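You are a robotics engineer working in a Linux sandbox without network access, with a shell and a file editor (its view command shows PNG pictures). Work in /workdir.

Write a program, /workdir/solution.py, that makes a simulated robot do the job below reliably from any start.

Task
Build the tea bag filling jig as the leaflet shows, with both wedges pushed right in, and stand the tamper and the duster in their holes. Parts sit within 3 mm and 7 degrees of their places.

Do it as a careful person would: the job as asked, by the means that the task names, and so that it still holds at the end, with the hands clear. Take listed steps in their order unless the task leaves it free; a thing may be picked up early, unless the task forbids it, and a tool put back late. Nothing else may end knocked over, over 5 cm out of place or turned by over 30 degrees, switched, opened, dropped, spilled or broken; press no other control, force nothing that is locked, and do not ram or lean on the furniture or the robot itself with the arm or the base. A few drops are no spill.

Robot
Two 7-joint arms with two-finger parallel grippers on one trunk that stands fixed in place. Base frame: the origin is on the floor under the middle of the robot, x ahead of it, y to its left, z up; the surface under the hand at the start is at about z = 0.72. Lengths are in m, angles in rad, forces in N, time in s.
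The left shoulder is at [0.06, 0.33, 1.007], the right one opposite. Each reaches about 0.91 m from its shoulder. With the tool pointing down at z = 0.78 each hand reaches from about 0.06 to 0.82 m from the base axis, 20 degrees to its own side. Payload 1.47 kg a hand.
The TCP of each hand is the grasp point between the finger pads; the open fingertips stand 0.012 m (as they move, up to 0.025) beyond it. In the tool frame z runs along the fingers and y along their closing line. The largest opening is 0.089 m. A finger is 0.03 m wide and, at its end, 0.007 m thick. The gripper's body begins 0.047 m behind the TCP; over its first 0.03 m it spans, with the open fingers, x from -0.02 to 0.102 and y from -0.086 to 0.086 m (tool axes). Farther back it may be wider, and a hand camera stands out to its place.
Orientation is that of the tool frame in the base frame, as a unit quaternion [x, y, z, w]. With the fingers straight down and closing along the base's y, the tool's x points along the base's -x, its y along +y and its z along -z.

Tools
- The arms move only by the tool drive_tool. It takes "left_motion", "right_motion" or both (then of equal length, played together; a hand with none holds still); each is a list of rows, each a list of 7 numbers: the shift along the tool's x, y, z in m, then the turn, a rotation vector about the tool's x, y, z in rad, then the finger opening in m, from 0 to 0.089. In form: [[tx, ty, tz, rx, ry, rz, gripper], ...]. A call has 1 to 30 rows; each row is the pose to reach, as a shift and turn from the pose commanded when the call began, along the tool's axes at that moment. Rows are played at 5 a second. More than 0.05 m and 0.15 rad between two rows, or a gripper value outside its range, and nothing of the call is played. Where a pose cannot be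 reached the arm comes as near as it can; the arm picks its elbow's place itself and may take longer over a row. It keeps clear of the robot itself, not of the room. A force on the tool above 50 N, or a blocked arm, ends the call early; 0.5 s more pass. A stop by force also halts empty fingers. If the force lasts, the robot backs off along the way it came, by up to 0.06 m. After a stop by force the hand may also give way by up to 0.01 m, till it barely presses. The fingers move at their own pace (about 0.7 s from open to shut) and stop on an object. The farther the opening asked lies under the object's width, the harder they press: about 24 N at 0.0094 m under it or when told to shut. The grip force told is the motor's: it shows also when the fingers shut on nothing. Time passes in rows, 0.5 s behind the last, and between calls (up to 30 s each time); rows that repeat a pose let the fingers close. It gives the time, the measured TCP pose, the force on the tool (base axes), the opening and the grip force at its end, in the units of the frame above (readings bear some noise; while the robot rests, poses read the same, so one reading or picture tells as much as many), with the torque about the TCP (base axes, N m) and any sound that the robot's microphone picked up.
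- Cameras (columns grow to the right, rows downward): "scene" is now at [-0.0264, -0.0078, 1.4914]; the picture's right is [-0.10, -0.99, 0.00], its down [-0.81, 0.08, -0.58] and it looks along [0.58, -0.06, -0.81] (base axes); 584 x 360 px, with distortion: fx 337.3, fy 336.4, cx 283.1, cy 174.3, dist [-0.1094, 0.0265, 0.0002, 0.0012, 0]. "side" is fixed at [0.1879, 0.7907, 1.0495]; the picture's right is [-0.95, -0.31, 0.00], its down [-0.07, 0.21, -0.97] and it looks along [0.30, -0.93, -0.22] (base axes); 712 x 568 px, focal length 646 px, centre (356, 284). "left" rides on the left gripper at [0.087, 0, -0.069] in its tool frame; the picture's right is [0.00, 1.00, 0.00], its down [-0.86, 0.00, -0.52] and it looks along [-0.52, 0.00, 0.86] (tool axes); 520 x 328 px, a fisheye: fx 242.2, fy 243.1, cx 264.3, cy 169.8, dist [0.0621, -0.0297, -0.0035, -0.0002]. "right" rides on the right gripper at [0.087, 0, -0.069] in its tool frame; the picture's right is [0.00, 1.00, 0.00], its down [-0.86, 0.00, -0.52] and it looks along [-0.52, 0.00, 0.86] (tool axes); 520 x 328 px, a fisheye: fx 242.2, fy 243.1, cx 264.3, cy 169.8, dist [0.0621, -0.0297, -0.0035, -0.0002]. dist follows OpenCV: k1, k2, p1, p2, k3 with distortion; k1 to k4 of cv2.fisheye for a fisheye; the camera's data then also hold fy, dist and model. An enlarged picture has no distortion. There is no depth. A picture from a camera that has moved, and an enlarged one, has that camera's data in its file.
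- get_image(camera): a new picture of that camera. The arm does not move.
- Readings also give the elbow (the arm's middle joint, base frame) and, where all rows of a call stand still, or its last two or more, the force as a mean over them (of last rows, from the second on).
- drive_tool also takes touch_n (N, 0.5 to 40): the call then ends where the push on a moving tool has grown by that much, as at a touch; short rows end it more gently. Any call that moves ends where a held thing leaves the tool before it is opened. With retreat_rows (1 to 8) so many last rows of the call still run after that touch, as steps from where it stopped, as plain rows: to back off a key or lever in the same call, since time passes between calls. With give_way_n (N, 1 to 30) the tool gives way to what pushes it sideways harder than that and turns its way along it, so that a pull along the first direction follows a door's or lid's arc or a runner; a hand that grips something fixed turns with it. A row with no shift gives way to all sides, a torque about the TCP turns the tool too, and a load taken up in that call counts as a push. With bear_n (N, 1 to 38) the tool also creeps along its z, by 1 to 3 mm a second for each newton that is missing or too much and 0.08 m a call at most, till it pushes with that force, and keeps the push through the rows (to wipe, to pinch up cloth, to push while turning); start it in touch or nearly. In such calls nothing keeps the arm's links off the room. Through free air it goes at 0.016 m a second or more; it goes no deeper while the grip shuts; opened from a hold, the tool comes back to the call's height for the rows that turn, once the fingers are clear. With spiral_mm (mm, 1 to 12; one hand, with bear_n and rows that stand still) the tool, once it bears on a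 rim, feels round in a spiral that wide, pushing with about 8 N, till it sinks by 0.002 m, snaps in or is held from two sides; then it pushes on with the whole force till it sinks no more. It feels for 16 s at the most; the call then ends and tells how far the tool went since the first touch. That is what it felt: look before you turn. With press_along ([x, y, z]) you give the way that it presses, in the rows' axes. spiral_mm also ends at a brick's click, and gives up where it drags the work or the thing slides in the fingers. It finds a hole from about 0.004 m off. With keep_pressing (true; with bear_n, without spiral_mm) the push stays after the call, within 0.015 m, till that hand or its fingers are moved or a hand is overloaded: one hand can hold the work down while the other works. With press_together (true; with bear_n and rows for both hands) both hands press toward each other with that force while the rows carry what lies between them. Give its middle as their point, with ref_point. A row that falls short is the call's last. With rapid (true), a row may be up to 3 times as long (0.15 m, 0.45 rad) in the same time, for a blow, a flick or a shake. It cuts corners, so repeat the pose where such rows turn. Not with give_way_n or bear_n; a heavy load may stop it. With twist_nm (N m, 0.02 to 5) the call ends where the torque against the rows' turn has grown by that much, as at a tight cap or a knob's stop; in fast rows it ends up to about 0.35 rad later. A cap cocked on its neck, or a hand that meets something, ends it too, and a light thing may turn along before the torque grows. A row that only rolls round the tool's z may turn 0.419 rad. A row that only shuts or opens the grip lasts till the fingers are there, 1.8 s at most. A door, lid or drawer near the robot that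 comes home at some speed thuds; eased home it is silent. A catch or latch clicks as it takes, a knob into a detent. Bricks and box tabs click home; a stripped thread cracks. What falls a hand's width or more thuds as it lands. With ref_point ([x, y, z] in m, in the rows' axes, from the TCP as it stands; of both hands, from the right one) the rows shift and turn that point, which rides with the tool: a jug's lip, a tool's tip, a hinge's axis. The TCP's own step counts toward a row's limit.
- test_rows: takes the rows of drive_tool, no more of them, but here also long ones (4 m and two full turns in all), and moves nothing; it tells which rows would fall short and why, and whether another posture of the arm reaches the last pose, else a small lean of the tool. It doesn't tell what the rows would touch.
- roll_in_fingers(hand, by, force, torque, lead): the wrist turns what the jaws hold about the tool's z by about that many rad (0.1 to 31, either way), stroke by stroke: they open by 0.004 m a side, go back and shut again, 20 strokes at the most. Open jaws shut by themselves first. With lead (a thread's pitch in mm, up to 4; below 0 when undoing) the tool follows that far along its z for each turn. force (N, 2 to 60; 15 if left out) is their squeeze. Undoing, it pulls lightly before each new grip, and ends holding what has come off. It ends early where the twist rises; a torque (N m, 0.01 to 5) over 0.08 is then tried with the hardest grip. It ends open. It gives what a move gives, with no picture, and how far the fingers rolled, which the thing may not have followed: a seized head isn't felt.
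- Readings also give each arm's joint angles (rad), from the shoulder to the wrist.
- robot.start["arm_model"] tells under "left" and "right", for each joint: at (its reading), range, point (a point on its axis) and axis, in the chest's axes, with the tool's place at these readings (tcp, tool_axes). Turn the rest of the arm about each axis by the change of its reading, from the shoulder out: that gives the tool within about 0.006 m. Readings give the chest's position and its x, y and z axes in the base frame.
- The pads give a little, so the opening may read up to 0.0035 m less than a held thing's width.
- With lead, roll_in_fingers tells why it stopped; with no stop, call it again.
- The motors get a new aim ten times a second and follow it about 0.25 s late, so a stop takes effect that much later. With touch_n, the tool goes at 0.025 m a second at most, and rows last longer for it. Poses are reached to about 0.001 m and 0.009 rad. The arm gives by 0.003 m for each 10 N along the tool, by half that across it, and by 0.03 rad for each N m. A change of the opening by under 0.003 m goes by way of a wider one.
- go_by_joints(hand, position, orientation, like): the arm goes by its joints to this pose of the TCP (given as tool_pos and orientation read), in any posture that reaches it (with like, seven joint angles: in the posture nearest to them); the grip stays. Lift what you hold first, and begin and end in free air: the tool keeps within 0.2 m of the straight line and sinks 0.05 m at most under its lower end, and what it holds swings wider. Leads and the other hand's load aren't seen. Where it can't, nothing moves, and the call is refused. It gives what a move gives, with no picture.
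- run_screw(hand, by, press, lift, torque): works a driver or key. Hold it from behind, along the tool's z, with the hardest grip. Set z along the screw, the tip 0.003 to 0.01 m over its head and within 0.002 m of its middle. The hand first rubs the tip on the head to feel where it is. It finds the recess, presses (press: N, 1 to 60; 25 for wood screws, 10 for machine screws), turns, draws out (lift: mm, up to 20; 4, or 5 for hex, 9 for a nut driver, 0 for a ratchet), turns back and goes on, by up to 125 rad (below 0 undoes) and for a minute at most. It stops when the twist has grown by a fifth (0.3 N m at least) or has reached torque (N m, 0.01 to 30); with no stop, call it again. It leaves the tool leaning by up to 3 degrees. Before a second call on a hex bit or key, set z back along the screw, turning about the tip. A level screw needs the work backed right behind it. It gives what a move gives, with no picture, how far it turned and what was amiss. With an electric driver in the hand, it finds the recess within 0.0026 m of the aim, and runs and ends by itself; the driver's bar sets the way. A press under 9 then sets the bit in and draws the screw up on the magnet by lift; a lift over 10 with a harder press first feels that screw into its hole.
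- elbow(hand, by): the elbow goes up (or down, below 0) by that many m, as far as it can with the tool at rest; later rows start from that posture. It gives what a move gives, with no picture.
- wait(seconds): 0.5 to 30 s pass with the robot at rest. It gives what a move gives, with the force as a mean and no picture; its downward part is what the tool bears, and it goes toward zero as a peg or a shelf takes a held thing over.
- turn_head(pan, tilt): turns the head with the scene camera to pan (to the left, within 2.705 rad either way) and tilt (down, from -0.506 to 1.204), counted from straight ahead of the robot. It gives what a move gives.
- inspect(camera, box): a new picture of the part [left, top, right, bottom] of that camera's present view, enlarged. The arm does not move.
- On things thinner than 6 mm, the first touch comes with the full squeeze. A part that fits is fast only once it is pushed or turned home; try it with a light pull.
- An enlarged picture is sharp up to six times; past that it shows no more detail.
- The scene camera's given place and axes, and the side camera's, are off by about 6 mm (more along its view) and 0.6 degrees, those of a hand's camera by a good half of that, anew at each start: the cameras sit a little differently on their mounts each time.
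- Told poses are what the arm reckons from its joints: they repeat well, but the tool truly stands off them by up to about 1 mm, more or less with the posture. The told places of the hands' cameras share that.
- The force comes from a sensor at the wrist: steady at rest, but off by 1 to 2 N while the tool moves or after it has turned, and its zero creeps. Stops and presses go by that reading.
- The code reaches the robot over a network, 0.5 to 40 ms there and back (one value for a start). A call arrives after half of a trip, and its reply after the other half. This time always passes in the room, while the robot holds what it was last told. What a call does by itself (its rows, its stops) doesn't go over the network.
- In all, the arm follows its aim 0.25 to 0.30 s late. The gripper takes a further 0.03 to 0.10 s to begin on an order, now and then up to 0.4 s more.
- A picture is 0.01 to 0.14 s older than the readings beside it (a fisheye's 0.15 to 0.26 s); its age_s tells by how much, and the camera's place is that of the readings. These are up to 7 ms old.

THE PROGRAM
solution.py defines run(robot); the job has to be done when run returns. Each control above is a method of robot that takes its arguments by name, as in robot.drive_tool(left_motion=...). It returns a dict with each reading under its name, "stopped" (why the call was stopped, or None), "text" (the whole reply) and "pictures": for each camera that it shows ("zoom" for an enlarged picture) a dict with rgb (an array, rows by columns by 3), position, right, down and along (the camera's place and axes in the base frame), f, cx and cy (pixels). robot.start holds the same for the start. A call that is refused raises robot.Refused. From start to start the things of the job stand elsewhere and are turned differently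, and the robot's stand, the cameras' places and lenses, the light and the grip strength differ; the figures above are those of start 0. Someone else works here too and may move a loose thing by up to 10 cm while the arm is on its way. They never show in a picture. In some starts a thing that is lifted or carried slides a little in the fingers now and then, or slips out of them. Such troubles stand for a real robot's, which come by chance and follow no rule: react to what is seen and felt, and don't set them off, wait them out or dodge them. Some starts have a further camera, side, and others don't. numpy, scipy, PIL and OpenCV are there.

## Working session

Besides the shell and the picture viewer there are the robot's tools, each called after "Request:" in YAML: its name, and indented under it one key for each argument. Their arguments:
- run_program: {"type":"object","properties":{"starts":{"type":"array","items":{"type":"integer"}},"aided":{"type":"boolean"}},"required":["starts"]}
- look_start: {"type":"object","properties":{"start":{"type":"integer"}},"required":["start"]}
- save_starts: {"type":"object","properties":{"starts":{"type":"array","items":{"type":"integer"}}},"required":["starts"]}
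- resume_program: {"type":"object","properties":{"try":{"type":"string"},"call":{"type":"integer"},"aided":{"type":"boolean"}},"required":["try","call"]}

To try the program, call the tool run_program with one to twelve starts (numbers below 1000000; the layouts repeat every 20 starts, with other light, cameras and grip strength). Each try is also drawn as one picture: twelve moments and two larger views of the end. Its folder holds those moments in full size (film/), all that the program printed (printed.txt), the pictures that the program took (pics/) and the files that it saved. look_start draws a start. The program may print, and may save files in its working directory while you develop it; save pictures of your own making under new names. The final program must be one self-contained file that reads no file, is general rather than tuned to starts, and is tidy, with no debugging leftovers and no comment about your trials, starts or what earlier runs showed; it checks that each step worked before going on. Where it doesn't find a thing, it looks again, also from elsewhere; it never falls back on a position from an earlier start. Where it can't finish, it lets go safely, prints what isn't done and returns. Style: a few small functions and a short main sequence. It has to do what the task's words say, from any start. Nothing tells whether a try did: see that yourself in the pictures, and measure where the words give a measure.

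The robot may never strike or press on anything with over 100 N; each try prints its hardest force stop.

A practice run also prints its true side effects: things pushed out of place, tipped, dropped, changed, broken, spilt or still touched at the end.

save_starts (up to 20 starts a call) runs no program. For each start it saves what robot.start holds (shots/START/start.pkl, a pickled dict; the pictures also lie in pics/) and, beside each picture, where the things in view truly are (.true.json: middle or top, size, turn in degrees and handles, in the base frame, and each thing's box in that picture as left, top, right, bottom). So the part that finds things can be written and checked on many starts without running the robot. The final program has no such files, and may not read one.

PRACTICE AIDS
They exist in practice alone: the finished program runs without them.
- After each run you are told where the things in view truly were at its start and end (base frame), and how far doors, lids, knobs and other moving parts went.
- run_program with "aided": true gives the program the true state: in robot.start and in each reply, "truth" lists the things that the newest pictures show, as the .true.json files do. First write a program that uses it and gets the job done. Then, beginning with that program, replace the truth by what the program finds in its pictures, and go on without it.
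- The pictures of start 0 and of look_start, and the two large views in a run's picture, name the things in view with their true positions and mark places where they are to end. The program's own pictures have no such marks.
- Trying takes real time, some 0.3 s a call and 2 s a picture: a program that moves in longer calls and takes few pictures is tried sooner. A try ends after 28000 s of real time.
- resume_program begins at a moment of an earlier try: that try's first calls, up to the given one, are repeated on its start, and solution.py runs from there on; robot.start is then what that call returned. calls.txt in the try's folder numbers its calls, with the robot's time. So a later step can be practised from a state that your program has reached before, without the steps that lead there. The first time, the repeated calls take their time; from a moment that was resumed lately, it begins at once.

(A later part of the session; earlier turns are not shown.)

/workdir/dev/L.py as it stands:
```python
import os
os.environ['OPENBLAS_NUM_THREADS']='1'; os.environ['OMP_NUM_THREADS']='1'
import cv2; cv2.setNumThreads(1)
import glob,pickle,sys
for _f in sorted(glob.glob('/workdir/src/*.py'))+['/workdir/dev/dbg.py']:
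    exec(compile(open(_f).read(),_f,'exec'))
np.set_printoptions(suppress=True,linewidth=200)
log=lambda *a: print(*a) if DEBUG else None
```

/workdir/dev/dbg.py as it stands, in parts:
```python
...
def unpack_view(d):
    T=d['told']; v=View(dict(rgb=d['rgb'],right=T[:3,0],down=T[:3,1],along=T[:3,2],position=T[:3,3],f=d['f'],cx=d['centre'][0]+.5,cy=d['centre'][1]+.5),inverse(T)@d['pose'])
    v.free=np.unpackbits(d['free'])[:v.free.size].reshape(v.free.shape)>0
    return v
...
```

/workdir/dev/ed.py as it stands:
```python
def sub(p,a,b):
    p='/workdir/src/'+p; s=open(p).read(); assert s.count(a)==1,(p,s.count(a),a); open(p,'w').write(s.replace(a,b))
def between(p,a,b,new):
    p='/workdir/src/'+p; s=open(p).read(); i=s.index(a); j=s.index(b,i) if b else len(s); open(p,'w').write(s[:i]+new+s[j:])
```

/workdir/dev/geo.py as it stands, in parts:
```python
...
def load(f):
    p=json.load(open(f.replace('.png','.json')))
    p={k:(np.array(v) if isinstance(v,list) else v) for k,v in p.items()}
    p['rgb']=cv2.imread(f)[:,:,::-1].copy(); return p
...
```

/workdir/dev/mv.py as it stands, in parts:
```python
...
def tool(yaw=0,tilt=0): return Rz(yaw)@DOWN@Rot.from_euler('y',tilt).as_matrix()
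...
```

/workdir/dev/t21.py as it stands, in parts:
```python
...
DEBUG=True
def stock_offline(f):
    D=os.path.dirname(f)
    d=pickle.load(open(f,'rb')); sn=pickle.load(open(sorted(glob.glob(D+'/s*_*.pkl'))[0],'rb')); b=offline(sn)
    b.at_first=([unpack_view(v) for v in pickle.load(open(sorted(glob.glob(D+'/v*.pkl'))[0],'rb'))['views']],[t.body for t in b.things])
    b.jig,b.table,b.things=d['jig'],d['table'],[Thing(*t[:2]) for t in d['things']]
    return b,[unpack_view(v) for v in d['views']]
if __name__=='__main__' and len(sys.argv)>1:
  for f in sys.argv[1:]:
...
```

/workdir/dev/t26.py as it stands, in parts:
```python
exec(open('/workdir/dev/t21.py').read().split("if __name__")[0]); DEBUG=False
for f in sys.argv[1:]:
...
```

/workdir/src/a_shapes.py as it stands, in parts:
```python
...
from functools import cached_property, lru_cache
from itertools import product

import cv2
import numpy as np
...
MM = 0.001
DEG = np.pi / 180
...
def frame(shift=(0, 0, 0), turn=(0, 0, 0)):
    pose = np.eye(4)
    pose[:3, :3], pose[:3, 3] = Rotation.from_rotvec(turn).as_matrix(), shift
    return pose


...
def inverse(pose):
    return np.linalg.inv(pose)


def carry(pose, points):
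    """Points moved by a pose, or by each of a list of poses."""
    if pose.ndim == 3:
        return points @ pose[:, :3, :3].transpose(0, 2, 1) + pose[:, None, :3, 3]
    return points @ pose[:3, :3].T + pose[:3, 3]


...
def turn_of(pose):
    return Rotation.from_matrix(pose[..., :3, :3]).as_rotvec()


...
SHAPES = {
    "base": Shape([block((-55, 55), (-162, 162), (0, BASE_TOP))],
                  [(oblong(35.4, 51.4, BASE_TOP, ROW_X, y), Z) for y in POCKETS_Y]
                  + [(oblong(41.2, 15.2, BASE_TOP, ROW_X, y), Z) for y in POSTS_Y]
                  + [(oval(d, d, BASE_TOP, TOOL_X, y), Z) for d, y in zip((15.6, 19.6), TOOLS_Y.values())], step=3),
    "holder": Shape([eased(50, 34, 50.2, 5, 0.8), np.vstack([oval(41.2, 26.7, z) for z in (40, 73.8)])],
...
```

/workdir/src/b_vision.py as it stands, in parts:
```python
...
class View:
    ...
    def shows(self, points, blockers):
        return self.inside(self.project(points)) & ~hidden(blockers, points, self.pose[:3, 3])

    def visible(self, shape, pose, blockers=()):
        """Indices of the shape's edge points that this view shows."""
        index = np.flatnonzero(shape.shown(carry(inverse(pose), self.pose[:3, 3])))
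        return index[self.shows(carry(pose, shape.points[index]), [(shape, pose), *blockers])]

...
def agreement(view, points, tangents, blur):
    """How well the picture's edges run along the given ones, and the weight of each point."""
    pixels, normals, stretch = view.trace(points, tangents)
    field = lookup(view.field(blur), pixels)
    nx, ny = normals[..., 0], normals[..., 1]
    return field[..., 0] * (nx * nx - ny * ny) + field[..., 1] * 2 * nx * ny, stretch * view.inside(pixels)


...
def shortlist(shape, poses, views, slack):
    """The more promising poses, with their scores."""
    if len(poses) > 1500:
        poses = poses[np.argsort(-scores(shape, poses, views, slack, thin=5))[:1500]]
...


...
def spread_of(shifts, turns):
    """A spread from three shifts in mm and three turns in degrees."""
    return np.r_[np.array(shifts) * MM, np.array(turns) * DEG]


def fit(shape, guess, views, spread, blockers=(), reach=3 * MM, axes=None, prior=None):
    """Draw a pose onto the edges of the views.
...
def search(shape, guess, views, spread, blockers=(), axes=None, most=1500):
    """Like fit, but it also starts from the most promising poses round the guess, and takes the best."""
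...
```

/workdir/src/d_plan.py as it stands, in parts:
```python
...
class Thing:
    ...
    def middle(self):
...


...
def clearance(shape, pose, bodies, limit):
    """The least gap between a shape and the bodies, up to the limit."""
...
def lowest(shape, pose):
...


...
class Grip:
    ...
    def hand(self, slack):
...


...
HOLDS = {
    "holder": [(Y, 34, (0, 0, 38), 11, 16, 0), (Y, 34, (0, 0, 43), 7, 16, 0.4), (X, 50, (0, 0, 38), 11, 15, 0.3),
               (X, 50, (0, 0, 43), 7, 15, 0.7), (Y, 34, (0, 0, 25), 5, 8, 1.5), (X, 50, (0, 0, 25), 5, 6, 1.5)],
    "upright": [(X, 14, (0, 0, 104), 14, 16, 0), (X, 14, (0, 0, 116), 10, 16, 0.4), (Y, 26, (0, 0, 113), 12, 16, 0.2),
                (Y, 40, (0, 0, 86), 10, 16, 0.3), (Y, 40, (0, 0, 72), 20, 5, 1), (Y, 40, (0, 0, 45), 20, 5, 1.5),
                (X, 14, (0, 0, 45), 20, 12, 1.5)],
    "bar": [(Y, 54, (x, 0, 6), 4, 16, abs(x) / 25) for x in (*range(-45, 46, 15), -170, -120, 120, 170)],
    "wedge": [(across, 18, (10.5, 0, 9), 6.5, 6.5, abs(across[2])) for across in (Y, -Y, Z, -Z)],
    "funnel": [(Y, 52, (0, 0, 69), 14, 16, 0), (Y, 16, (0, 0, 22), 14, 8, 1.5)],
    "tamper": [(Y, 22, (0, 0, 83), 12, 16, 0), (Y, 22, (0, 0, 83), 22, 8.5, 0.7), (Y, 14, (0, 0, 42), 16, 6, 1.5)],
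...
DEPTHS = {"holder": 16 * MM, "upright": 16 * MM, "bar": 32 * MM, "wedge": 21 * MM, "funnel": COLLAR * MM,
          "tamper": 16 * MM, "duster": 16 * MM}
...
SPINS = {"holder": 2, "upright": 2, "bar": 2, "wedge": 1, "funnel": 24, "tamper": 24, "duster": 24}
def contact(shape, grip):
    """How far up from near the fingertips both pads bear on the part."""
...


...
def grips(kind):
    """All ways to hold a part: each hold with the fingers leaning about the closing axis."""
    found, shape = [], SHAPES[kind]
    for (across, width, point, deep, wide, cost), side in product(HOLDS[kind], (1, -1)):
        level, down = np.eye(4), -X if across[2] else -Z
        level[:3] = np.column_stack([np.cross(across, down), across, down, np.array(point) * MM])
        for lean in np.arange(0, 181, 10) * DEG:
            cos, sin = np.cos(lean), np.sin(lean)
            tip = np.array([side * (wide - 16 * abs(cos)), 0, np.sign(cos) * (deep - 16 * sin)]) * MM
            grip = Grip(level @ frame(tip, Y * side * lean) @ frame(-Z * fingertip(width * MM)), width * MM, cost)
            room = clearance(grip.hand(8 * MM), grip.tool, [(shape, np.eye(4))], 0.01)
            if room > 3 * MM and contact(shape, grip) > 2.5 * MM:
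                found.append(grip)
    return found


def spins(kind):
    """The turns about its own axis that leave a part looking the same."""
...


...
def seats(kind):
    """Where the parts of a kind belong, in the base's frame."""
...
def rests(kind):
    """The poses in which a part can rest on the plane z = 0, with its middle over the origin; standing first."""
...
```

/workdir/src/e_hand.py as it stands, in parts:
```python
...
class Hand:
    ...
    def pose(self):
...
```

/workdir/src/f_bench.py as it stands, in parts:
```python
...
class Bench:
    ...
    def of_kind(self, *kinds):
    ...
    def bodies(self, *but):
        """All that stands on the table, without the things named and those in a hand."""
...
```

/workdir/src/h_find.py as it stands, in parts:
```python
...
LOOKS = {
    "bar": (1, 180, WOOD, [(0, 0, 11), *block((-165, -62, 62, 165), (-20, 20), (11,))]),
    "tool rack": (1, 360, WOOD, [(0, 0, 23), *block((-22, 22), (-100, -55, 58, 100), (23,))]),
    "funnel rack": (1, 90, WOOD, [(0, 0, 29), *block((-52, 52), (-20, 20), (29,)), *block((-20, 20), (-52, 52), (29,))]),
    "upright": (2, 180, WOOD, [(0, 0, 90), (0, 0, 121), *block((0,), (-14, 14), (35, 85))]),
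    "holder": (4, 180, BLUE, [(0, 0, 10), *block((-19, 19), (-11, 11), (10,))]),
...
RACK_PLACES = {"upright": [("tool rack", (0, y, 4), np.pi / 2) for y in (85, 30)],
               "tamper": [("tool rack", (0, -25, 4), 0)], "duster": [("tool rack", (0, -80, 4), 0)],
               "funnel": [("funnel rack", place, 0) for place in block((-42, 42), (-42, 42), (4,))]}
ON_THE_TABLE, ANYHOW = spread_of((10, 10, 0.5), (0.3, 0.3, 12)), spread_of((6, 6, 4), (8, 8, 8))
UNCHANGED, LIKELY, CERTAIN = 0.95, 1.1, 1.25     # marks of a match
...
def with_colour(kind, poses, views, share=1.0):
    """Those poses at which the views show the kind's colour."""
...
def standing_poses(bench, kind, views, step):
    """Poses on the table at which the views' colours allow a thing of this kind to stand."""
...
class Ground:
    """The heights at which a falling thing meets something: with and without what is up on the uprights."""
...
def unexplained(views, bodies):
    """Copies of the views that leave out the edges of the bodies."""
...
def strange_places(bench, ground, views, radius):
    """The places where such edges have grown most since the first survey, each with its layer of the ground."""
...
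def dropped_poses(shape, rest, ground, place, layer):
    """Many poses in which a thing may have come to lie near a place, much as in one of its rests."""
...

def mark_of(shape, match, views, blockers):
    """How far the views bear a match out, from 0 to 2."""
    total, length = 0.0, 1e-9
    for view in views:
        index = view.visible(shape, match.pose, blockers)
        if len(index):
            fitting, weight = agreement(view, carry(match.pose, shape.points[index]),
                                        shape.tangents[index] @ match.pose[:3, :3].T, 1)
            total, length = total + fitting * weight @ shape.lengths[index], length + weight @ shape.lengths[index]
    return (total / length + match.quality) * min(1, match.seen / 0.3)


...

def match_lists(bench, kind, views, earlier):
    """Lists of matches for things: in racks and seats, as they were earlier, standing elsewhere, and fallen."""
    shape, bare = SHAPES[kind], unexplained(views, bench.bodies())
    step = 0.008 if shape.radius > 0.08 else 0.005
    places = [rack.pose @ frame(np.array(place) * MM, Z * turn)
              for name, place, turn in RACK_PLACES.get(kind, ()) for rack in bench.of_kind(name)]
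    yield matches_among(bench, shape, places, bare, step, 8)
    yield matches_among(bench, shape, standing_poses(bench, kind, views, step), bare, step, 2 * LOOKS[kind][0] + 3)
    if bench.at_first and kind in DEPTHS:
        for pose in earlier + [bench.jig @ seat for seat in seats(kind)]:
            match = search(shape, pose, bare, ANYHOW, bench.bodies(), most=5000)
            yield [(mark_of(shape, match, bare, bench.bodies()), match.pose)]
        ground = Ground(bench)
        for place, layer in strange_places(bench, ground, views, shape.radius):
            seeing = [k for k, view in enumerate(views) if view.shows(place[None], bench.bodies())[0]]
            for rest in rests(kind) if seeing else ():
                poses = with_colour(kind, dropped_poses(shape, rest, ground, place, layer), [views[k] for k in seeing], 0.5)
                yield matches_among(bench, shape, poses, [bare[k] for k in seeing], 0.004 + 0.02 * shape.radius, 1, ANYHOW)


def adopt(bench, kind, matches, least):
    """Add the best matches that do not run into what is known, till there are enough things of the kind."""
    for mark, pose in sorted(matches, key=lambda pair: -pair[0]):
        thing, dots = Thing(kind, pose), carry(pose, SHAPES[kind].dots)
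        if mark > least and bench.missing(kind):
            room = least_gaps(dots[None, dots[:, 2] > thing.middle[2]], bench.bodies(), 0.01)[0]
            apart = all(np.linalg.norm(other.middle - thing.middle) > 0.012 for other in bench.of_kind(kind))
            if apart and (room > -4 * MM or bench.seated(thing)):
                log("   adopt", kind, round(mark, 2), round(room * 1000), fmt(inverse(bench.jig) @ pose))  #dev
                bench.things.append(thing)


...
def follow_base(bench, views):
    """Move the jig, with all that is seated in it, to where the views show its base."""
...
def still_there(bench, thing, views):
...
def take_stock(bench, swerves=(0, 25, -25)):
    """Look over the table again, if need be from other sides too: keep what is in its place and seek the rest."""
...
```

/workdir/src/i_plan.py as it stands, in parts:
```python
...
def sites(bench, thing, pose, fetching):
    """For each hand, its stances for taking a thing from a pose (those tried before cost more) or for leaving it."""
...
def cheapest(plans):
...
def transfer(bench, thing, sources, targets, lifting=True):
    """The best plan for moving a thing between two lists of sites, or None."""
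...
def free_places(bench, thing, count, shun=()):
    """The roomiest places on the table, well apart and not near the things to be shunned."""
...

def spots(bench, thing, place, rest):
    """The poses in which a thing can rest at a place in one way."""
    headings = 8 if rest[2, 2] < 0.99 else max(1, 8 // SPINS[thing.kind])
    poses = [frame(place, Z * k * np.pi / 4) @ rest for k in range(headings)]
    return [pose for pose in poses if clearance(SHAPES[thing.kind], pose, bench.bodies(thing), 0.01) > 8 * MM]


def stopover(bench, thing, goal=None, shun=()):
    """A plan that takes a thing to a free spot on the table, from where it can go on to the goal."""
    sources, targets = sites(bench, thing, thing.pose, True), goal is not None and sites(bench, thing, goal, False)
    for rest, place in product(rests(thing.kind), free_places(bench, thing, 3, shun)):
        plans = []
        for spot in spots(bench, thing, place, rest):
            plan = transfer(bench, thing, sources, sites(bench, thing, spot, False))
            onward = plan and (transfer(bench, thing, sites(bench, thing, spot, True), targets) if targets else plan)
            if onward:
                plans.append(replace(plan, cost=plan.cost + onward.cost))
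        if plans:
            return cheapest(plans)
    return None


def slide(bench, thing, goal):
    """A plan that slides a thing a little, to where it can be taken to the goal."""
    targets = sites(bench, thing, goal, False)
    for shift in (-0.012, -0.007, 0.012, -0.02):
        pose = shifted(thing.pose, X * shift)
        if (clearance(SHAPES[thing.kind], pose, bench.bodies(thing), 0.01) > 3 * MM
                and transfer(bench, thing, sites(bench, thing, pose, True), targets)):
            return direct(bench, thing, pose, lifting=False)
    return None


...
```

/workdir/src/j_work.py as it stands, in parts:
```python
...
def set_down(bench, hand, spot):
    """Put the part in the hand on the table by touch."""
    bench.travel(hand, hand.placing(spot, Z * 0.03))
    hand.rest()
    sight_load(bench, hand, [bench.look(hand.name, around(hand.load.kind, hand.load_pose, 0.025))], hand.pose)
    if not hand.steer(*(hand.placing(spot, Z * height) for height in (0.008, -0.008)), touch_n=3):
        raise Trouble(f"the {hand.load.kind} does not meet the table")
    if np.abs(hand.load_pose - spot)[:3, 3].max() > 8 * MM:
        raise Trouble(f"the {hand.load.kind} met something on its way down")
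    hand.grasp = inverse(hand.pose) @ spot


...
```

```bash
cd /workdir; cp -r src src_old5; python - <<'E'
exec(open('/workdir/dev/ed.py').read())
between('h_find.py','def mark_of(','def match_lists(','''def edge_match(shape, pose, views, blockers):
    """How well the edges of the views run along a shape's visible edges, up to 1."""
    total, length = 0.0, 1e-9
    for view in views:
        index = view.visible(shape, pose, blockers)
        if len(index):
            fitting, weight = agreement(view, carry(pose, shape.points[index]), shape.tangents[index] @ pose[:3, :3].T, 1)
            total, length = total + fitting * weight @ shape.lengths[index], length + weight @ shape.lengths[index]
    return total / length


def mark_of(shape, match, views, blockers):
    """How far the views bear a match out, from 0 to 2."""
    return (edge_match(shape, match.pose, views, blockers) + match.quality) * min(1, match.seen / 0.3)


def matches_among(bench, shape, poses, views, step, count, spread=ON_THE_TABLE):
    """Fits that start from the most promising poses, each with its mark."""
    poses, marks = shortlist(shape, np.reshape(poses, (-1, 4, 4)), views, step)
    middles, found = carry(poses, shape.middle[None])[:, 0], []
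    while len(found) < count and np.any(marks > 0.15):
        best = marks.argmax()
        marks[np.linalg.norm(middles - middles[best], axis=1) < max(0.015, 0.25 * shape.radius)] = 0
        match = fit(shape, poses[best], views, spread, bench.bodies(), 1.2 * step, frame(middles[best]))
        found.append((mark_of(shape, match, views, bench.bodies()), match.pose))
    return found


''')
E
cat > dev/t36.py <<'E'
exec(open('/workdir/dev/t21.py').read().split("if __name__")[0]); DEBUG=False
# candidates at strange places, with ghost value and refinement
for f in sys.argv[1:]:
    b,vs=stock_offline(f); follow_base(b,vs)
    lost=[t for t in b.things[1:] if not still_there(b,t,vs)]; b.things=[t for t in b.things if t not in lost]
    for kind in filter(b.missing,LOOKS):
        shape,bare=SHAPES[kind],unexplained(vs,b.bodies()); g=Ground(b); print(f,kind); first=unexplained(*b.at_first)
        for n,(place,layer) in zip(range(4),strange_places(b,g,vs,shape.radius)):
            seeing=[k for k,v in enumerate(vs) if v.shows(place[None],b.bodies())[0]]; V=[bare[k] for k in seeing]
            for rest in rests(kind) if seeing else ():
                t0=time.time()
                poses=with_colour(kind,dropped_poses(shape,rest,g,place,layer),[vs[k] for k in seeing],0.5)
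                for m,p in matches_among(b,shape,poses,V,0.004+0.02*shape.radius,1,ANYHOW):
                    if m<0.8: continue
                    t1=time.time(); r=search(shape,p,V,ANYHOW,b.bodies(),most=5000); 
                    print('  ',n,f'{m:.2f} ghost {edge_match(shape,p,first,b.at_first[1]):.2f} -> {mark_of(shape,r,V,b.bodies()):.2f} ghost {edge_match(shape,r.pose,first,b.at_first[1]):.2f}',np.round(carry(inverse(b.jig)@r.pose,shape.middle)*1000),np.round(r.pose[:3,2],2),f'{t1-t0:.1f}s {time.time()-t1:.1f}s',flush=True)
E
ls runs/019_start24/v* runs/019_start49/v* runs/018_start22/v* runs/018_start27/v* runs/021_start30/v* runs/018_start34/v* | tr '\n' ' '
(python dev/t36.py runs/021_start35/v774.pkl runs/021_start35/v646.pkl > /tmp/a.txt &  python dev/t36.py runs/021_start31/v251.pkl runs/021_start31/v293.pkl > /tmp/b.txt; wait); cat /tmp/a.txt /tmp/b.txt
```

```text
runs/018_start22/v048.pkl runs/018_start22/v087.pkl runs/018_start22/v184.pkl runs/018_start22/v283.pkl runs/018_start22/v348.pkl runs/018_start22/v500.pkl runs/018_start22/v550.pkl runs/018_start22/v718.pkl runs/018_start22/v902.pkl runs/018_start27/v046.pkl runs/018_start27/v261.pkl runs/018_start34/v046.pkl runs/018_start34/v228.pkl runs/019_start24/v042.pkl runs/019_start24/v332.pkl runs/019_start24/v551.pkl runs/019_start49/v039.pkl runs/019_start49/v430.pkl runs/019_start49/v538.pkl runs/021_start30/v042.pkl runs/021_start30/v293.pkl runs/021_start30/v450.pkl runs/021_start30/v597.pkl runs/021_start35/v774.pkl tamper
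   0 1.07 ghost -0.12 -> 1.74 ghost -0.13 [-61.  44.  30.] [0.89 0.44 0.16] 0.8s 1.5s
   0 1.11 ghost -0.12 -> 1.23 ghost -0.11 [-61.  44.  29.] [-0.86 -0.43 -0.27] 0.5s 1.3s
   1 1.12 ghost -0.12 -> 1.73 ghost -0.13 [-61.  44.  29.] [0.88 0.44 0.17] 0.6s 1.1s
   1 1.18 ghost -0.10 -> 1.72 ghost -0.13 [-61.  44.  29.] [0.88 0.44 0.18] 0.6s 1.0s
   2 1.07 ghost 0.46 -> 1.19 ghost 0.50 [  82. -348.   30.] [-0.35 -0.87  0.36] 0.5s 0.6s
   2 1.05 ghost 0.43 -> 1.20 ghost 0.49 [  77. -359.   15.] [-0.19 -0.96  0.22] 0.4s 0.6s
   3 0.93 ghost 0.46 -> 0.96 ghost 0.47 [  67. -340.   30.] [-0.42 -0.72  0.56] 0.5s 0.7s
   3 1.27 ghost 0.58 -> 1.27 ghost 0.58 [  82. -333.    9.] [-0.04 -1.    0.04] 0.5s 0.8s
runs/021_start35/v646.pkl tamper
   0 1.37 ghost -0.25 -> 1.73 ghost -0.28 [-92.  58.  23.] [ 0.92 -0.15  0.36] 0.7s 1.3s
   0 1.71 ghost -0.28 -> 1.74 ghost -0.28 [-92.  58.  22.] [ 0.93 -0.15  0.34] 0.5s 1.1s
   1 1.19 ghost -0.26 -> 1.74 ghost -0.28 [-92.  58.  23.] [ 0.92 -0.15  0.35] 0.4s 1.0s
   1 1.31 ghost -0.31 -> 1.42 ghost -0.31 [-92.  58.  22.] [-0.92  0.14 -0.37] 0.4s 1.0s
   2 0.94 ghost 0.47 -> 0.98 ghost 0.49 [  68. -340.   30.] [-0.38 -0.76  0.53] 0.6s 0.8s
   2 1.36 ghost 0.58 -> 1.35 ghost 0.57 [  82. -332.    9.] [-0.03 -1.    0.03] 0.5s 0.7s
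   3 0.88 ghost 0.42 -> 0.91 ghost 0.43 [-83. 282.  30.] [-0.03  1.    0.04] 0.6s 0.8s
runs/021_start31/v251.pkl wedge
   0 0.80 ghost 0.01 -> 1.05 ghost 0.04 [  2. 114.  36.] [-0.01  0.    1.  ] 1.0s 1.2s
runs/021_start31/v293.pkl wedge
   0 1.62 ghost 0.06 -> 1.61 ghost 0.06 [-158.  267.    9.] [-0.1   0.01  1.  ] 0.6s 0.7s
   0 1.02 ghost 0.01 -> 1.02 ghost 0.02 [-152.  259.   21.] [0.77 0.64 0.03] 0.4s 0.8s
   0 1.42 ghost 0.07 -> 1.40 ghost 0.08 [-156.  269.    8.] [0.82 0.56 0.11] 0.5s 0.7s
   0 1.27 ghost 0.04 -> 1.30 ghost 0.03 [-159.  265.    7.] [-0.62 -0.78 -0.02] 0.5s 0.7s
   0 1.23 ghost 0.06 -> 1.26 ghost 0.06 [-159.  266.    8.] [ 0.18 -0.02 -0.98] 0.5s 0.8s
   1 0.82 ghost 0.03 -> 1.05 ghost -0.02 [ -0. 113.  34.] [0.07 0.   1.  ] 0.9s 1.0s
   2 0.84 ghost 0.06 -> 0.82 ghost 0.06 [  5. -25.  82.] [ 0.67 -0.01  0.75] 0.6s 1.2s
   3 0.88 ghost 0.04 -> 0.84 ghost 0.04 [-0. 34. 81.] [-0.78 -0.07  0.62] 0.7s 1.0s
   3 0.97 ghost 0.04 -> 0.93 ghost 0.04 [ 5. 39. 83.] [ 0.68 -0.03  0.73] 0.6s 1.1s
   3 0.86 ghost -0.02 -> 0.92 ghost -0.01 [ 1. 21. 87.] [ 0.71  0.08 -0.7 ] 0.6s 1.1s
```

```bash
cd /workdir; python - <<'E'
exec(open('/workdir/dev/ed.py').read())
between('h_find.py','def match_lists(','def adopt(','''def match_near(bench, shape, pose, views):
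    match = search(shape, pose, views, ANYHOW, bench.bodies(), most=5000)
    return mark_of(shape, match, views, bench.bodies()), match.pose


def fallen_matches(bench, kind, ground, views, bare, place, layer):
    """Matches near a place for each way in which a thing can lie; edges that were there at first count against them."""
    seeing = [k for k, view in enumerate(views) if view.shows(place[None], bench.bodies())[0]]
    shape, views, bare, found = SHAPES[kind], [views[k] for k in seeing], [bare[k] for k in seeing], []
    for rest in rests(kind) if seeing else ():
        poses = with_colour(kind, dropped_poses(shape, rest, ground, place, layer), views, 0.5)
        found += matches_among(bench, shape, poses, bare, 0.004 + 0.02 * shape.radius, 1, ANYHOW)
    found = [max((mark, pose), match_near(bench, shape, pose, bare), key=itemgetter(0)) for mark, pose in found if mark > 0.8]
    before, bodies = unexplained(*bench.at_first), bench.at_first[1]
    return [(mark - 2 * max(0, edge_match(shape, pose, before, bodies) - 0.25), pose) for mark, pose in found]


def match_lists(bench, kind, views, earlier):
    """Lists of matches for things: in racks, standing, as they were earlier, in seats, and fallen."""
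    shape, bare = SHAPES[kind], unexplained(views, bench.bodies())
    step = 0.008 if shape.radius > 0.08 else 0.005
    places = [rack.pose @ frame(np.array(place) * MM, Z * turn)
              for name, place, turn in RACK_PLACES.get(kind, ()) for rack in bench.of_kind(name)]
    yield matches_among(bench, shape, places, bare, step, 8)
    standing = matches_among(bench, shape, standing_poses(bench, kind, views, step), bare, step, 2 * LOOKS[kind][0] + 3)
    if not (bench.at_first and kind in DEPTHS):
        yield standing
        return
    ground = Ground(bench)
    yield standing + [match for mark, pose in standing if mark > LIKELY and kind != "bar"
                      for match in fallen_matches(bench, kind, ground, views, bare, carry(pose, shape.middle), 0)]
    for pose in earlier + [bench.jig @ seat for seat in seats(kind)]:
        yield [match_near(bench, shape, pose, bare)]
    for place, layer in strange_places(bench, ground, views, shape.radius):
        yield fallen_matches(bench, kind, ground, views, bare, place, layer)


''')
sub('a_shapes.py','from itertools import product\n','from itertools import product\nfrom operator import itemgetter\n')
sub('h_find.py','sorted(matches, key=lambda pair: -pair[0])','sorted(matches, key=itemgetter(0), reverse=True)')
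E
cat > dev/t37.py <<'E'
exec(open('/workdir/dev/t21.py').read().split("if __name__")[0]); DEBUG=False
for f in sys.argv[1:]:
    b,vs=stock_offline(f); lines=[]
    log=lambda *a: lines.append(' '.join(map(str,a)))
    table_pictures=lambda b,s: [(0,v) for v in vs]; keep_survey=lambda *a:0
    t=time.time(); take_stock(b,(0,)); print(f,f'{time.time()-t:.0f}s',{k:LOOKS[k][0]-len(b.of_kind(k)) for k in LOOKS if LOOKS[k][0]!=len(b.of_kind(k))})
    for i,l in enumerate(lines):
        if 'adopt' in l: print(lines[i-1][:70] if 'find' in lines[i-1] else '',l[:100],flush=True)
E
(python dev/t37.py runs/021_start35/v{774,646,525}.pkl runs/021_start31/v{251,293}.pkl runs/019_start24/v332.pkl runs/019_start49/v430.pkl  runs/021_start30/v450.pkl > /tmp/a.txt &  python dev/t37.py runs/018_start22/v{087,184,283,348}.pkl runs/018_start27/v261.pkl runs/018_start34/v228.pkl $(ls runs/019_start36/v* | sed -n 2,4p) > /tmp/b.txt; wait); cat /tmp/a.txt /tmp/b.txt
```

```text
runs/021_start35/v774.pkl 20s {}
   find tamper [1.74, 1.23]    adopt tamper 1.74 8 [-103.4   23.4   22.5] [-104.34  -44.89 -133.48]
runs/021_start35/v646.pkl 19s {}
   find tamper [1.74, 1.73]    adopt tamper 1.74 2 [-136.2   65.     6. ] [ 7.19 69.67 -5.11]
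runs/021_start35/v525.pkl 19s {}
   find tamper [1.79, 1.79]    adopt tamper 1.79 2 [-120.9   58.3    6.5] [ 1.47 68.21 12.11]
runs/021_start31/v251.pkl 32s {}
   find wedge [1.46, 1.45, 1.41, 1.39, 1.36, 1.24, 1.21]    adopt wedge 1.46 0 [-91.4 227.5   9.9] [-84.87  39.99 -44.49]
runs/021_start31/v293.pkl 27s {}
   find wedge [1.63, 1.6, 1.4, 1.29, 1.23, 1.03, 0.81]    adopt wedge 1.63 10 [-157.7  267.1    0. ] [  0.49  -3.02 -50.21]
runs/019_start24/v332.pkl 35s {}
   find funnel [1.25]    adopt funnel 1.25 10 [-140.   205.6    7.4] [-2.03 73.8   1.94]
runs/019_start49/v430.pkl 77s {}
   find funnel []    adopt funnel 1.21 10 [-189.   374.3    8. ] [-102.6   -22.54 -140.99]
runs/021_start30/v450.pkl 16s {}
   find funnel [1.38, 0.94, 0.63, 0.61, 0.54]    adopt funnel 1.38 10 [-90.7 259.9  -0.5] [-0.05  0.11  0.31]
runs/018_start22/v087.pkl 15s {}
   find upright [1.56, 0.58, 0.57, 0.53, 0.53, 0.47, 0.36]    adopt upright 1.56 10 [-101.7 -301.7    0.1] [-0.01  0.06 21.56]
runs/018_start22/v184.pkl 19s {}
   find holder [1.56, 1.55, 1.09, 0.87, 0.59, 0.57, 0.5]    adopt holder 1.56 10 [ -92.2 -219.5    1.8] [  0.58   0.32 168.09]
runs/018_start22/v283.pkl 23s {}
   find upright [1.48, 0.87]    adopt upright 1.48 10 [ -94.3 -308.6   20.7] [ -23.44  113.04 -113.11]
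runs/018_start22/v348.pkl 27s {}
   find upright [1.51]    adopt upright 1.51 10 [ -78.9 -179.7   12.8] [   1.16  118.22 -134.  ]
runs/018_start27/v261.pkl 42s {}
   find funnel [1.57, 1.57]    adopt funnel 1.57 10 [-103.7 -336.6    7.5] [-41.18 -68.48 -74.31]
runs/018_start34/v228.pkl 20s {}
   find upright [1.58, 0.52, 0.46, 0.41]    adopt upright 1.58 10 [-132.3 -261.6    0.1] [  0.22  -0.02 168.41]
runs/019_start36/v149.pkl 15s {}
   find holder [1.54, 1.07, 0.94, 0.87]    adopt holder 1.54 10 [ -65.1 -403.4    0.1] [ -0.06   0.   164.72]
runs/019_start36/v188.pkl 14s {}
   find holder [1.55, 1.14, 1.09, 1.01]    adopt holder 1.55 10 [ -65.  -403.6    0.1] [ -0.01   0.01 164.85]
runs/019_start36/v250.pkl 19s {}
   find holder [1.64, 1.63, 1.07, 1.01, 0.91, 0.83, 0.61]    adopt holder 1.64 10 [ -80.7 -288.1    1.5] [-0.01  0.51 55.28]
```

```bash
cd /workdir; cat > dev/t38.py <<'E'
exec(open('/workdir/dev/L.py').read())
ROLLS=[frame(Z*9*MM,X*k*np.pi/2)@frame(-Z*9*MM) for k in range(4)]
sh=SHAPES['wedge']
for f in sorted(glob.glob('runs/0[12][19]_*/k*pick_wedge.pkl')):
    d=pickle.load(open(f,'rb')); vs=[unpack_view(v) for v in d['views']]; p=d['pose']
    bl=[(SHAPES[a],b) for a,b in d['things'] if np.linalg.norm(b[:3,3]-p[:3,3])>0.02]
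    ms=[search(sh,p@r,vs,spread_of((3,3,.7),(.4,.4,3)),bl) for r in ROLLS]
    print(f[5:22],[round(m.quality,2) for m in ms],[round(mark_of(sh,m,vs,bl),2) for m in ms])
E
python dev/t38.py | sed 's/np.float64//g; s/[()]//g'
```

```text
019_start1/k029_p [0.97, 0.49, 0.65, 0.49] [1.91, 0.91, 1.35, 0.91]
019_start1/k035_p [0.8, 0.69, 0.64, 0.66] [1.65, 1.3, 1.29, 1.22]
019_start24/k029_ [0.97, 0.53, 0.64, 0.53] [1.88, 0.92, 1.39, 0.95]
019_start24/k035_ [0.87, 0.8, 0.76, 0.75] [1.72, 1.52, 1.45, 1.41]
019_start28/k029_ [0.95, 0.51, 0.62, 0.53] [1.83, 0.96, 1.2, 0.97]
019_start28/k031_ [0.82, 0.71, 0.69, 0.66] [1.72, 1.36, 1.37, 1.23]
019_start28/k037_ [0.86, 0.69, 0.74, 0.63] [1.76, 1.31, 1.44, 1.18]
019_start28/k039_ [0.88, 0.75, 0.7, 0.7] [1.79, 1.4, 1.41, 1.29]
019_start36/k034_ [0.9, 0.48, 0.62, 0.46] [1.81, 0.94, 1.3, 0.87]
019_start36/k040_ [0.97, 0.59, 0.7, 0.62] [1.86, 1.1, 1.41, 1.17]
019_start47/k030_ [0.95, 0.55, 0.73, 0.5] [1.87, 1.0, 1.44, 0.89]
019_start47/k036_ [0.95, 0.5, 0.66, 0.44] [1.87, 0.92, 1.36, 0.81]
019_start49/k031_ [0.94, 0.57, 0.66, 0.52] [1.86, 1.05, 1.36, 0.97]
019_start49/k037_ [0.84, 0.72, 0.71, 0.68] [1.72, 1.32, 1.39, 1.22]
019_start49/k039_ [0.91, 0.53, 0.71, 0.58] [1.68, 0.94, 1.38, 1.06]
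019_start54/k033_ [0.99, 0.73, 0.73, 0.66] [1.9, 1.37, 1.41, 1.21]
019_start54/k035_ [0.9, 0.57, 0.66, 0.5] [1.82, 1.03, 1.35, 0.9]
019_start54/k043_ [0.89, 0.81, 0.77, 0.76] [1.81, 1.51, 1.46, 1.41]
019_start57/k033_ [0.98, 0.5, 0.65, 0.5] [1.9, 0.92, 1.35, 0.94]
019_start57/k039_ [0.98, 0.5, 0.67, 0.44] [1.91, 0.95, 1.43, 0.82]
021_start20/k029_ [0.99, 0.46, 0.59, 0.5] [1.88, 0.88, 1.27, 0.95]
021_start20/k034_ [0.89, 0.55, 0.63, 0.52] [1.77, 0.98, 1.2, 0.96]
021_start20/k036_ [0.96, 0.49, 0.71, 0.53] [1.79, 0.86, 1.41, 0.95]
021_start25/k029_ [1.0, 0.59, 0.69, 0.52] [1.88, 1.07, 1.31, 0.89]
021_start25/k034_ [0.93, 0.48, 0.68, 0.48] [1.81, 0.9, 1.34, 0.86]
021_start30/k029_ [0.85, 0.7, 0.68, 0.65] [1.74, 1.33, 1.35, 1.21]
021_start30/k031_ [0.87, 0.73, 0.72, 0.69] [1.76, 1.37, 1.41, 1.27]
021_start30/k036_ [0.83, 0.66, 0.68, 0.61] [1.69, 1.25, 1.33, 1.15]
021_start30/k037_ [0.86, 0.45, 0.54, 0.45] [1.72, 0.88, 1.18, 0.82]
021_start31/k029_ [0.94, 0.43, 0.65, 0.49] [1.86, 0.82, 1.34, 0.95]
021_start31/k030_ [0.98, 0.46, 0.73, 0.53] [1.89, 0.89, 1.51, 0.99]
021_start31/k031_ [0.98, 0.46, 0.71, 0.49] [1.89, 0.85, 1.48, 0.95]
021_start32/k031_ [0.94, 0.5, 0.63, 0.5] [1.85, 0.92, 1.33, 0.92]
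021_start32/k036_ [0.86, 0.75, 0.72, 0.73] [1.7, 1.43, 1.39, 1.36]
021_start33/k029_ [0.94, 0.49, 0.64, 0.45] [1.88, 0.89, 1.36, 0.83]
021_start33/k034_ [0.95, 0.49, 0.66, 0.48] [1.87, 0.89, 1.38, 0.86]
021_start35/k029_ [0.91, 0.59, 0.65, 0.53] [1.79, 1.06, 1.22, 0.91]
021_start35/k031_ [0.89, 0.69, 0.69, 0.76] [1.81, 1.3, 1.35, 1.46]
021_start35/k036_ [0.99, 0.57, 0.67, 0.52] [1.87, 1.0, 1.33, 0.91]
021_start38/k029_ [0.93, 0.49, 0.66, 0.49] [1.87, 0.96, 1.38, 0.93]
021_start38/k034_ [0.89, 0.56, 0.66, 0.52] [1.79, 1.04, 1.31, 0.91]
```

```bash
cd /workdir; grep -n -B6 -A2 "SETBACK the fingers met" runs/021_start30/log.txt | cut -c1-260; grep -n -B7 -A2 "SETBACK the fingers did not" runs/021_start31/log.txt | cut -c1-260
```

```text
283-   #249 391s l drive [0.0, 0.0, 0.0, 0.0, 0.0, 0.0, 34.0]  -> [260.2, 380.0, 1060.1] F[0.0, 0.0, -0.3] g33.9 q[-0.23, -0.96, -0.01, 2.5, -0.01, 1.6, -0.24] 
284-   #250 394s r go_by   -> [259.6, -375.1, 1059.6] F[-1.0, 0.3, -0.2] g24.0 q[-0.21, -0.96, -0.0, 2.5, -0.01, 1.61, -0.22] 
285-   #251 396s l go_by   -> [515.2, 379.7, 858.7] F[0.3, -0.7, -0.1] g33.9 q[-0.1, 0.11, -0.0, 2.24, -0.0, 0.79, -0.76] 
286-   #252 397s l drive [-0.0, 0.0, 40.0, 0.0, -0.0, -0.0, 34.0]  -> [514.3, 379.8, 817.9] F[0.1, -0.3, -0.4] g33.9 q[-0.1, 0.19, -0.0, 2.28, 0.0, 0.67, -0.76] 
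287-pick wedge left moved [-2.  -1.  -1.1] [ 0.04  0.14 -1.28] 0.81 0.88
288-   #255 402s l drive [-1.6, 0.9, 71.4, -1.2, -1.6, 24.5, 34.0] {'touch_n': 5} -> [513.8, 380.1, 748.3] F[-0.1, 0.2, 0.7] g33.9 q[-0.11, 0.36, 0.0, 2.3, -0.0, 0.48, -0.79] stopped in row 3 (left hand): the force on the tool changed by as much as was asked; 
289:SETBACK the fingers met something on the way to the wedge
290-   #256 404s l drive [-0.1, -0.3, -180.0, 0.0, -0.0, 0.0, 34.0]  -> [513.1, 380.6, 928.1] F[0.2, -0.2, 0.5] g33.9 q[-0.11, -0.0, 0.0, 2.16, -0.0, 0.98, -0.79] 
291-   #257 405s l go_by   -> [259.7, 380.0, 1060.0] F[0.0, 0.3, -0.1] g33.9 q[-0.24, -0.96, -0.0, 2.5, -0.0, 1.6, -0.24] 
289-   adopt wedge 1.36 1 [-84.8 232.2   0. ] [-2.000e-02 -0.000e+00 -4.986e+01]
290-PLAN wedge wedge right 2.68 [-2.035e+02  3.334e+02  1.000e-01] [ -0.1   -0.08 -46.95] [  20.  -145.5  115. ] [ -0.   0. -90.]
291-   #252 388s r drive [0.0, 0.0, 0.0, 0.0, 0.0, 0.0, 34.0]  -> [492.2, -445.2, 1050.0] F[-0.4, 0.2, -0.2] g34.3 q[-0.2, -0.11, -0.01, 1.93, -0.11, 1.32, 1.56] 
292-   #253 392s r go_by   -> [402.6, 148.0, 821.3] F[-0.5, 0.2, 0.0] g34.1 q[0.8, 0.55, 0.05, 1.74, 0.42, 0.86, -1.77] 
293-pick wedge right moved [-0.9  2.7 -0.8] [ 0.03 -0.1  -0.66] 0.99 1.0
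294-   #256 397s r drive [-23.3, 2.2, 66.6, -6.6, 3.1, 10.7, 34.0] {'touch_n': 5} -> [404.3, 149.3, 751.5] F[-0.3, -0.2, -0.1] g34.1 q[0.78, 0.69, 0.08, 1.75, 0.45, 0.72, -1.82] 
295-   #257 398s r drive [0.0, 0.0, 0.0, 0.0, 0.0, 0.0, 6.0]  -> [403.6, 149.4, 751.3] F[-0.1, 0.0, -0.1] g6.4 q[0.78, 0.69, 0.08, 1.76, 0.46, 0.72, -1.82] 
296:SETBACK the fingers did not close on the wedge
297-   #258 400s r drive [0.0, 0.0, 0.0, 0.0, 0.0, 0.0, 28.0]  -> [403.6, 149.5, 751.3] F[0.1, 0.1, 0.1] g27.5 q[0.78, 0.69, 0.08, 1.76, 0.46, 0.72, -1.82] 
298-   #259 401s r drive [27.4, 0.2, -75.1, 0.0, -0.0, 0.0, 28.0]  -> [404.0, 149.2, 831.2] F[0.2, 0.2, -0.1] g27.5 q[0.8, 0.54, 0.04, 1.74, 0.43, 0.87, -1.75] 
```

```bash
cd /workdir; python - <<'E'
exec(open('/workdir/dev/ed.py').read())
# flat rests
sub('h_find.py','''def fallen_matches(''','''def laid_flat(kind, pose, height):
    """The nearest pose in which a thing rests on the table."""
    turned, rest = max(product(pose @ spins(kind), rests(kind)), key=lambda pair: pair[0][2, :3] @ pair[1][2, :3])
    return frame([*carry(pose, SHAPES[kind].middle)[:2], height], Z * turn_of(turned @ inverse(rest))[2]) @ rest


def fallen_matches(''')
sub('h_find.py','''    before, bodies = unexplained(*bench.at_first), bench.at_first[1]
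''','''    flat = [laid_flat(kind, pose, bench.jig[2, 3]) for _, pose in found]
    found += [(mark + 0.05, pose) for mark, pose in matches_among(bench, shape, flat, bare, 0.002, 1)] if flat else []
    before, bodies = unexplained(*bench.at_first), bench.at_first[1]
''')
sub('d_plan.py','''for across in (Y, -Y, Z, -Z)],''','''for across in (X, Y, -Y, Z, -Z)],''')
sub('d_plan.py','''6.5, 6.5, abs(across[2]))''','''6.5, 6.5, 1 - abs(across[1]))''')
E
cat > dev/t39.py <<'E'
exec(open('/workdir/dev/L.py').read())
for g in grips('wedge'):
    print(np.round(g.tool[:3,1],1),np.round(g.tool[:3,2],2),g.cost,round(contact(SHAPES['wedge'],g)*1000,1), round(1000*clearance(g.hand(8*MM),g.tool,[(SHAPES['wedge'],np.eye(4))],0.01),1)) if abs(g.tool[0,1])>.5 or g.tool[1,1]>.5 else 0
E
python dev/t39.py
```

```text
[0. 1. 0.] [ 0.  0. -1.] 0.0 12.0 4.0
[0. 1. 0.] [-0.17  0.   -0.98] 0.0 9.0 4.0
[0. 1. 0.] [-0.34  0.   -0.94] 0.0 6.0 4.0
[0. 1. 0.] [-0.5   0.   -0.87] 0.0 4.0 4.0
[0. 1. 0.] [-0.77  0.   -0.64] 0.0 3.0 4.0
[0. 1. 0.] [-0.87  0.   -0.5 ] 0.0 4.0 4.0
[0. 1. 0.] [-0.94  0.   -0.34] 0.0 6.0 4.0
[0. 1. 0.] [-0.98  0.   -0.17] 0.0 9.0 4.0
[0. 1. 0.] [-1.  0. -0.] 0.0 13.0 4.0
[0. 1. 0.] [-0.98  0.    0.17] 0.0 9.0 4.0
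[0. 1. 0.] [-0.94  0.    0.34] 0.0 6.0 4.0
[0. 1. 0.] [-0.87  0.    0.5 ] 0.0 4.0 4.0
[0. 1. 0.] [-0.77  0.    0.64] 0.0 3.0 4.0
[0. 1. 0.] [-0.5   0.    0.87] 0.0 4.0 4.0
[0. 1. 0.] [-0.34  0.    0.94] 0.0 6.0 4.0
[0. 1. 0.] [-0.17  0.    0.98] 0.0 9.0 4.0
[0. 1. 0.] [-0.  0.  1.] 0.0 12.0 4.0
[0. 1. 0.] [ 0.  0. -1.] 0.0 12.0 4.0
[0. 1. 0.] [ 0.17  0.   -0.98] 0.0 9.0 4.0
[0. 1. 0.] [ 0.34  0.   -0.94] 0.0 6.0 4.0
[0. 1. 0.] [ 0.5   0.   -0.87] 0.0 4.0 4.0
[0. 1. 0.] [ 0.77  0.   -0.64] 0.0 3.0 4.0
[0. 1. 0.] [ 0.87  0.   -0.5 ] 0.0 4.0 4.0
[0. 1. 0.] [ 0.94  0.   -0.34] 0.0 6.0 4.0
[0. 1. 0.] [ 0.98  0.   -0.17] 0.0 9.0 4.0
[0. 1. 0.] [ 1.  0. -0.] 0.0 13.0 4.0
[0. 1. 0.] [0.98 0.   0.17] 0.0 9.0 4.0
[0. 1. 0.] [0.94 0.   0.34] 0.0 6.0 4.0
[0. 1. 0.] [0.87 0.   0.5 ] 0.0 4.0 4.0
[0. 1. 0.] [0.77 0.   0.64] 0.0 3.0 4.0
[0. 1. 0.] [0.5  0.   0.87] 0.0 4.0 4.0
[0. 1. 0.] [0.34 0.   0.94] 0.0 6.0 4.0
[0. 1. 0.] [0.17 0.   0.98] 0.0 9.0 4.0
[0. 1. 0.] [0. 0. 1.] 0.0 12.0 4.0
```

```bash
cd /workdir; python - <<'E'
exec(open('/workdir/dev/ed.py').read())
sub('d_plan.py','''    "wedge": [(across, 18, (10.5, 0, 9), 6.5, 6.5, 1 - abs(across[1])) for across in (X, Y, -Y, Z, -Z)],''',
'''    "wedge": [(across, 18, (10.5, 0, 9), 6.5, 6.5, abs(across[2])) for across in (Y, -Y, Z, -Z)]
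             + [(across, 39, (0, 0, 9), 8.5, 6.5, 1) for across in (X, -X)],''')
sub('d_plan.py','''            room = clearance(grip.hand(8 * MM), grip.tool, [(shape, np.eye(4))], 0.01)
            if room > 3 * MM and contact(shape, grip) > 2.5 * MM:
                found.append(grip)
''','''            room, bearing = clearance(grip.hand(8 * MM), grip.tool, [(shape, np.eye(4))], 0.01), contact(shape, grip)
            if room > 3 * MM and bearing > 2.5 * MM:
                found.append(replace(grip, cost=cost + 0.5 * max(0, 6 - bearing / MM)))
''')
# laid_flat moves next to rests
s=open('src/h_find.py').read(); i=s.index('def laid_flat('); j=s.index('def fallen_matches('); open('src/h_find.py','w').write(s[:i]+s[j:])
open('src/d_plan.py','a').write('''

def laid_flat(kind, pose, height):
    """The nearest pose in which a part rests on a level plane at this height."""
    turned, rest = max(product(pose @ spins(kind), rests(kind)), key=lambda pair: pair[0][2, :3] @ pair[1][2, :3])
    return frame([*carry(pose, SHAPES[kind].middle)[:2], height], Z * turn_of(turned @ inverse(rest))[2]) @ rest
''')
between('i_plan.py','def spots(','def slide(','''def spots(bench, thing, place, rest):
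    """The poses in which a thing can be left at a place to rest in one way; an overturned wedge may tip into it."""
    shape, lying = SHAPES[thing.kind], [rest]
    if thing.kind == "wedge" and thing.pose[2, 2] < 0.9:
        lying += [frame(turn=axis * 25 * DEG) @ rest for axis in (X, -X, Y, -Y)]
    headings = 8 if rest[2, 2] < 0.99 else max(1, 8 // SPINS[thing.kind])
    poses = [frame(place - Z * lowest(shape, pose), Z * k * np.pi / 4) @ pose for pose in lying for k in range(headings)]
    return [pose for pose in poses if clearance(shape, pose, bench.bodies(thing), 0.01) > 8 * MM]


def stopover(bench, thing, goal=None, shun=()):
    """A plan that takes a thing to a free spot on the table, from where it can go on to the goal."""
    sources, targets = sites(bench, thing, thing.pose, True), goal is not None and sites(bench, thing, goal, False)
    for rest, place in product(rests(thing.kind), free_places(bench, thing, 3, shun)):
        plans = []
        for spot in spots(bench, thing, place, rest):
            plan = onward = transfer(bench, thing, sources, sites(bench, thing, spot, False))
            if plan and targets:
                onward = transfer(bench, thing, sites(bench, thing, laid_flat(thing.kind, spot, place[2]), True), targets)
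            if onward:
                plans.append(replace(plan, cost=plan.cost + onward.cost))
        if plans:
            return cheapest(plans)
    return None


''')
sub('j_work.py','''    hand.grasp = inverse(hand.pose) @ spot
''','''    hand.grasp = inverse(hand.pose) @ laid_flat(hand.load.kind, spot, lowest(SHAPES[hand.load.kind], spot))
''')
E
python dev/t39.py | grep -v '^\[0. 1. 0.\]'; python - <<'E'
exec(open('/workdir/dev/L.py').read())
for k in HOLDS: print(k,len(grips(k)),np.bincount([min(10,int(round(contact(SHAPES[k],g)*1000))) for g in grips(k)]))
E
```

```text
[1. 0. 0.] [ 0.  0. -1.] 2.4999999999999987 3.0 4.0
[1. 0. 0.] [ 0.  1. -0.] 1.0 7.0 4.0
[1. 0. 0.] [0.   0.98 0.17] 1.9999999999999982 4.0 4.0
[1. 0. 0.] [0.   0.5  0.87] 2.4999999999999987 3.0 4.0
[1. 0. 0.] [0.   0.34 0.94] 1.0 6.0 4.0
[1. 0. 0.] [0.   0.17 0.98] 1.0 10.0 4.0
[1. 0. 0.] [0. 0. 1.] 1.0 14.0 4.0
[1. 0. 0.] [ 0.  0. -1.] 2.4999999999999987 3.0 4.0
[1. 0. 0.] [ 0. -1. -0.] 1.0 7.0 4.0
[1. 0. 0.] [ 0.   -0.98  0.17] 1.9999999999999982 4.0 4.0
[1. 0. 0.] [ 0.   -0.5   0.87] 2.4999999999999987 3.0 4.0
[1. 0. 0.] [ 0.   -0.34  0.94] 1.0 6.0 4.0
[1. 0. 0.] [ 0.   -0.17  0.98] 1.0 10.0 4.0
[1. 0. 0.] [ 0. -0.  1.] 1.0 14.0 4.0
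[-1.  0.  0.] [ 0.  0. -1.] 2.4999999999999987 3.0 4.0
[-1.  0.  0.] [ 0. -1. -0.] 1.0 7.0 4.0
[-1.  0.  0.] [ 0.   -0.98  0.17] 1.9999999999999982 4.0 4.0
[-1.  0.  0.] [ 0.   -0.5   0.87] 2.4999999999999987 3.0 4.0
[-1.  0.  0.] [ 0.   -0.34  0.94] 1.0 6.0 4.0
[-1.  0.  0.] [ 0.   -0.17  0.98] 1.0 10.0 4.0
[-1.  0.  0.] [ 0. -0.  1.] 1.0 14.0 4.0
[-1.  0.  0.] [ 0.  0. -1.] 2.4999999999999987 3.0 4.0
[-1.  0.  0.] [ 0.  1. -0.] 1.0 7.0 4.0
[-1.  0.  0.] [0.   0.98 0.17] 1.9999999999999982 4.0 4.0
[-1.  0.  0.] [0.   0.5  0.87] 2.4999999999999987 3.0 4.0
[-1.  0.  0.] [0.   0.34 0.94] 1.0 6.0 4.0
[-1.  0.  0.] [0.   0.17 0.98] 1.0 10.0 4.0
[-1.  0.  0.] [0. 0. 1.] 1.0 14.0 4.0
holder 226 [  0   0   0   0   0   0   0   0   0   4 222]
upright 204 [  0   0   0   0   0   0   0   0   0   8 196]
bar 282 [  0   0   0   4   8   4   0 128  40  40  58]
wedge 156 [ 0  0  0 16 36  0 36  4  0 32 32]
funnel 50 [ 0  0  0  0  0  0  0  4  2 10 34]
tamper 98 [ 0  0  0  0  0 14  4 12 18 12 38]
duster 54 [ 0  0  0  0  0  0 14  4  4  0 32]
```

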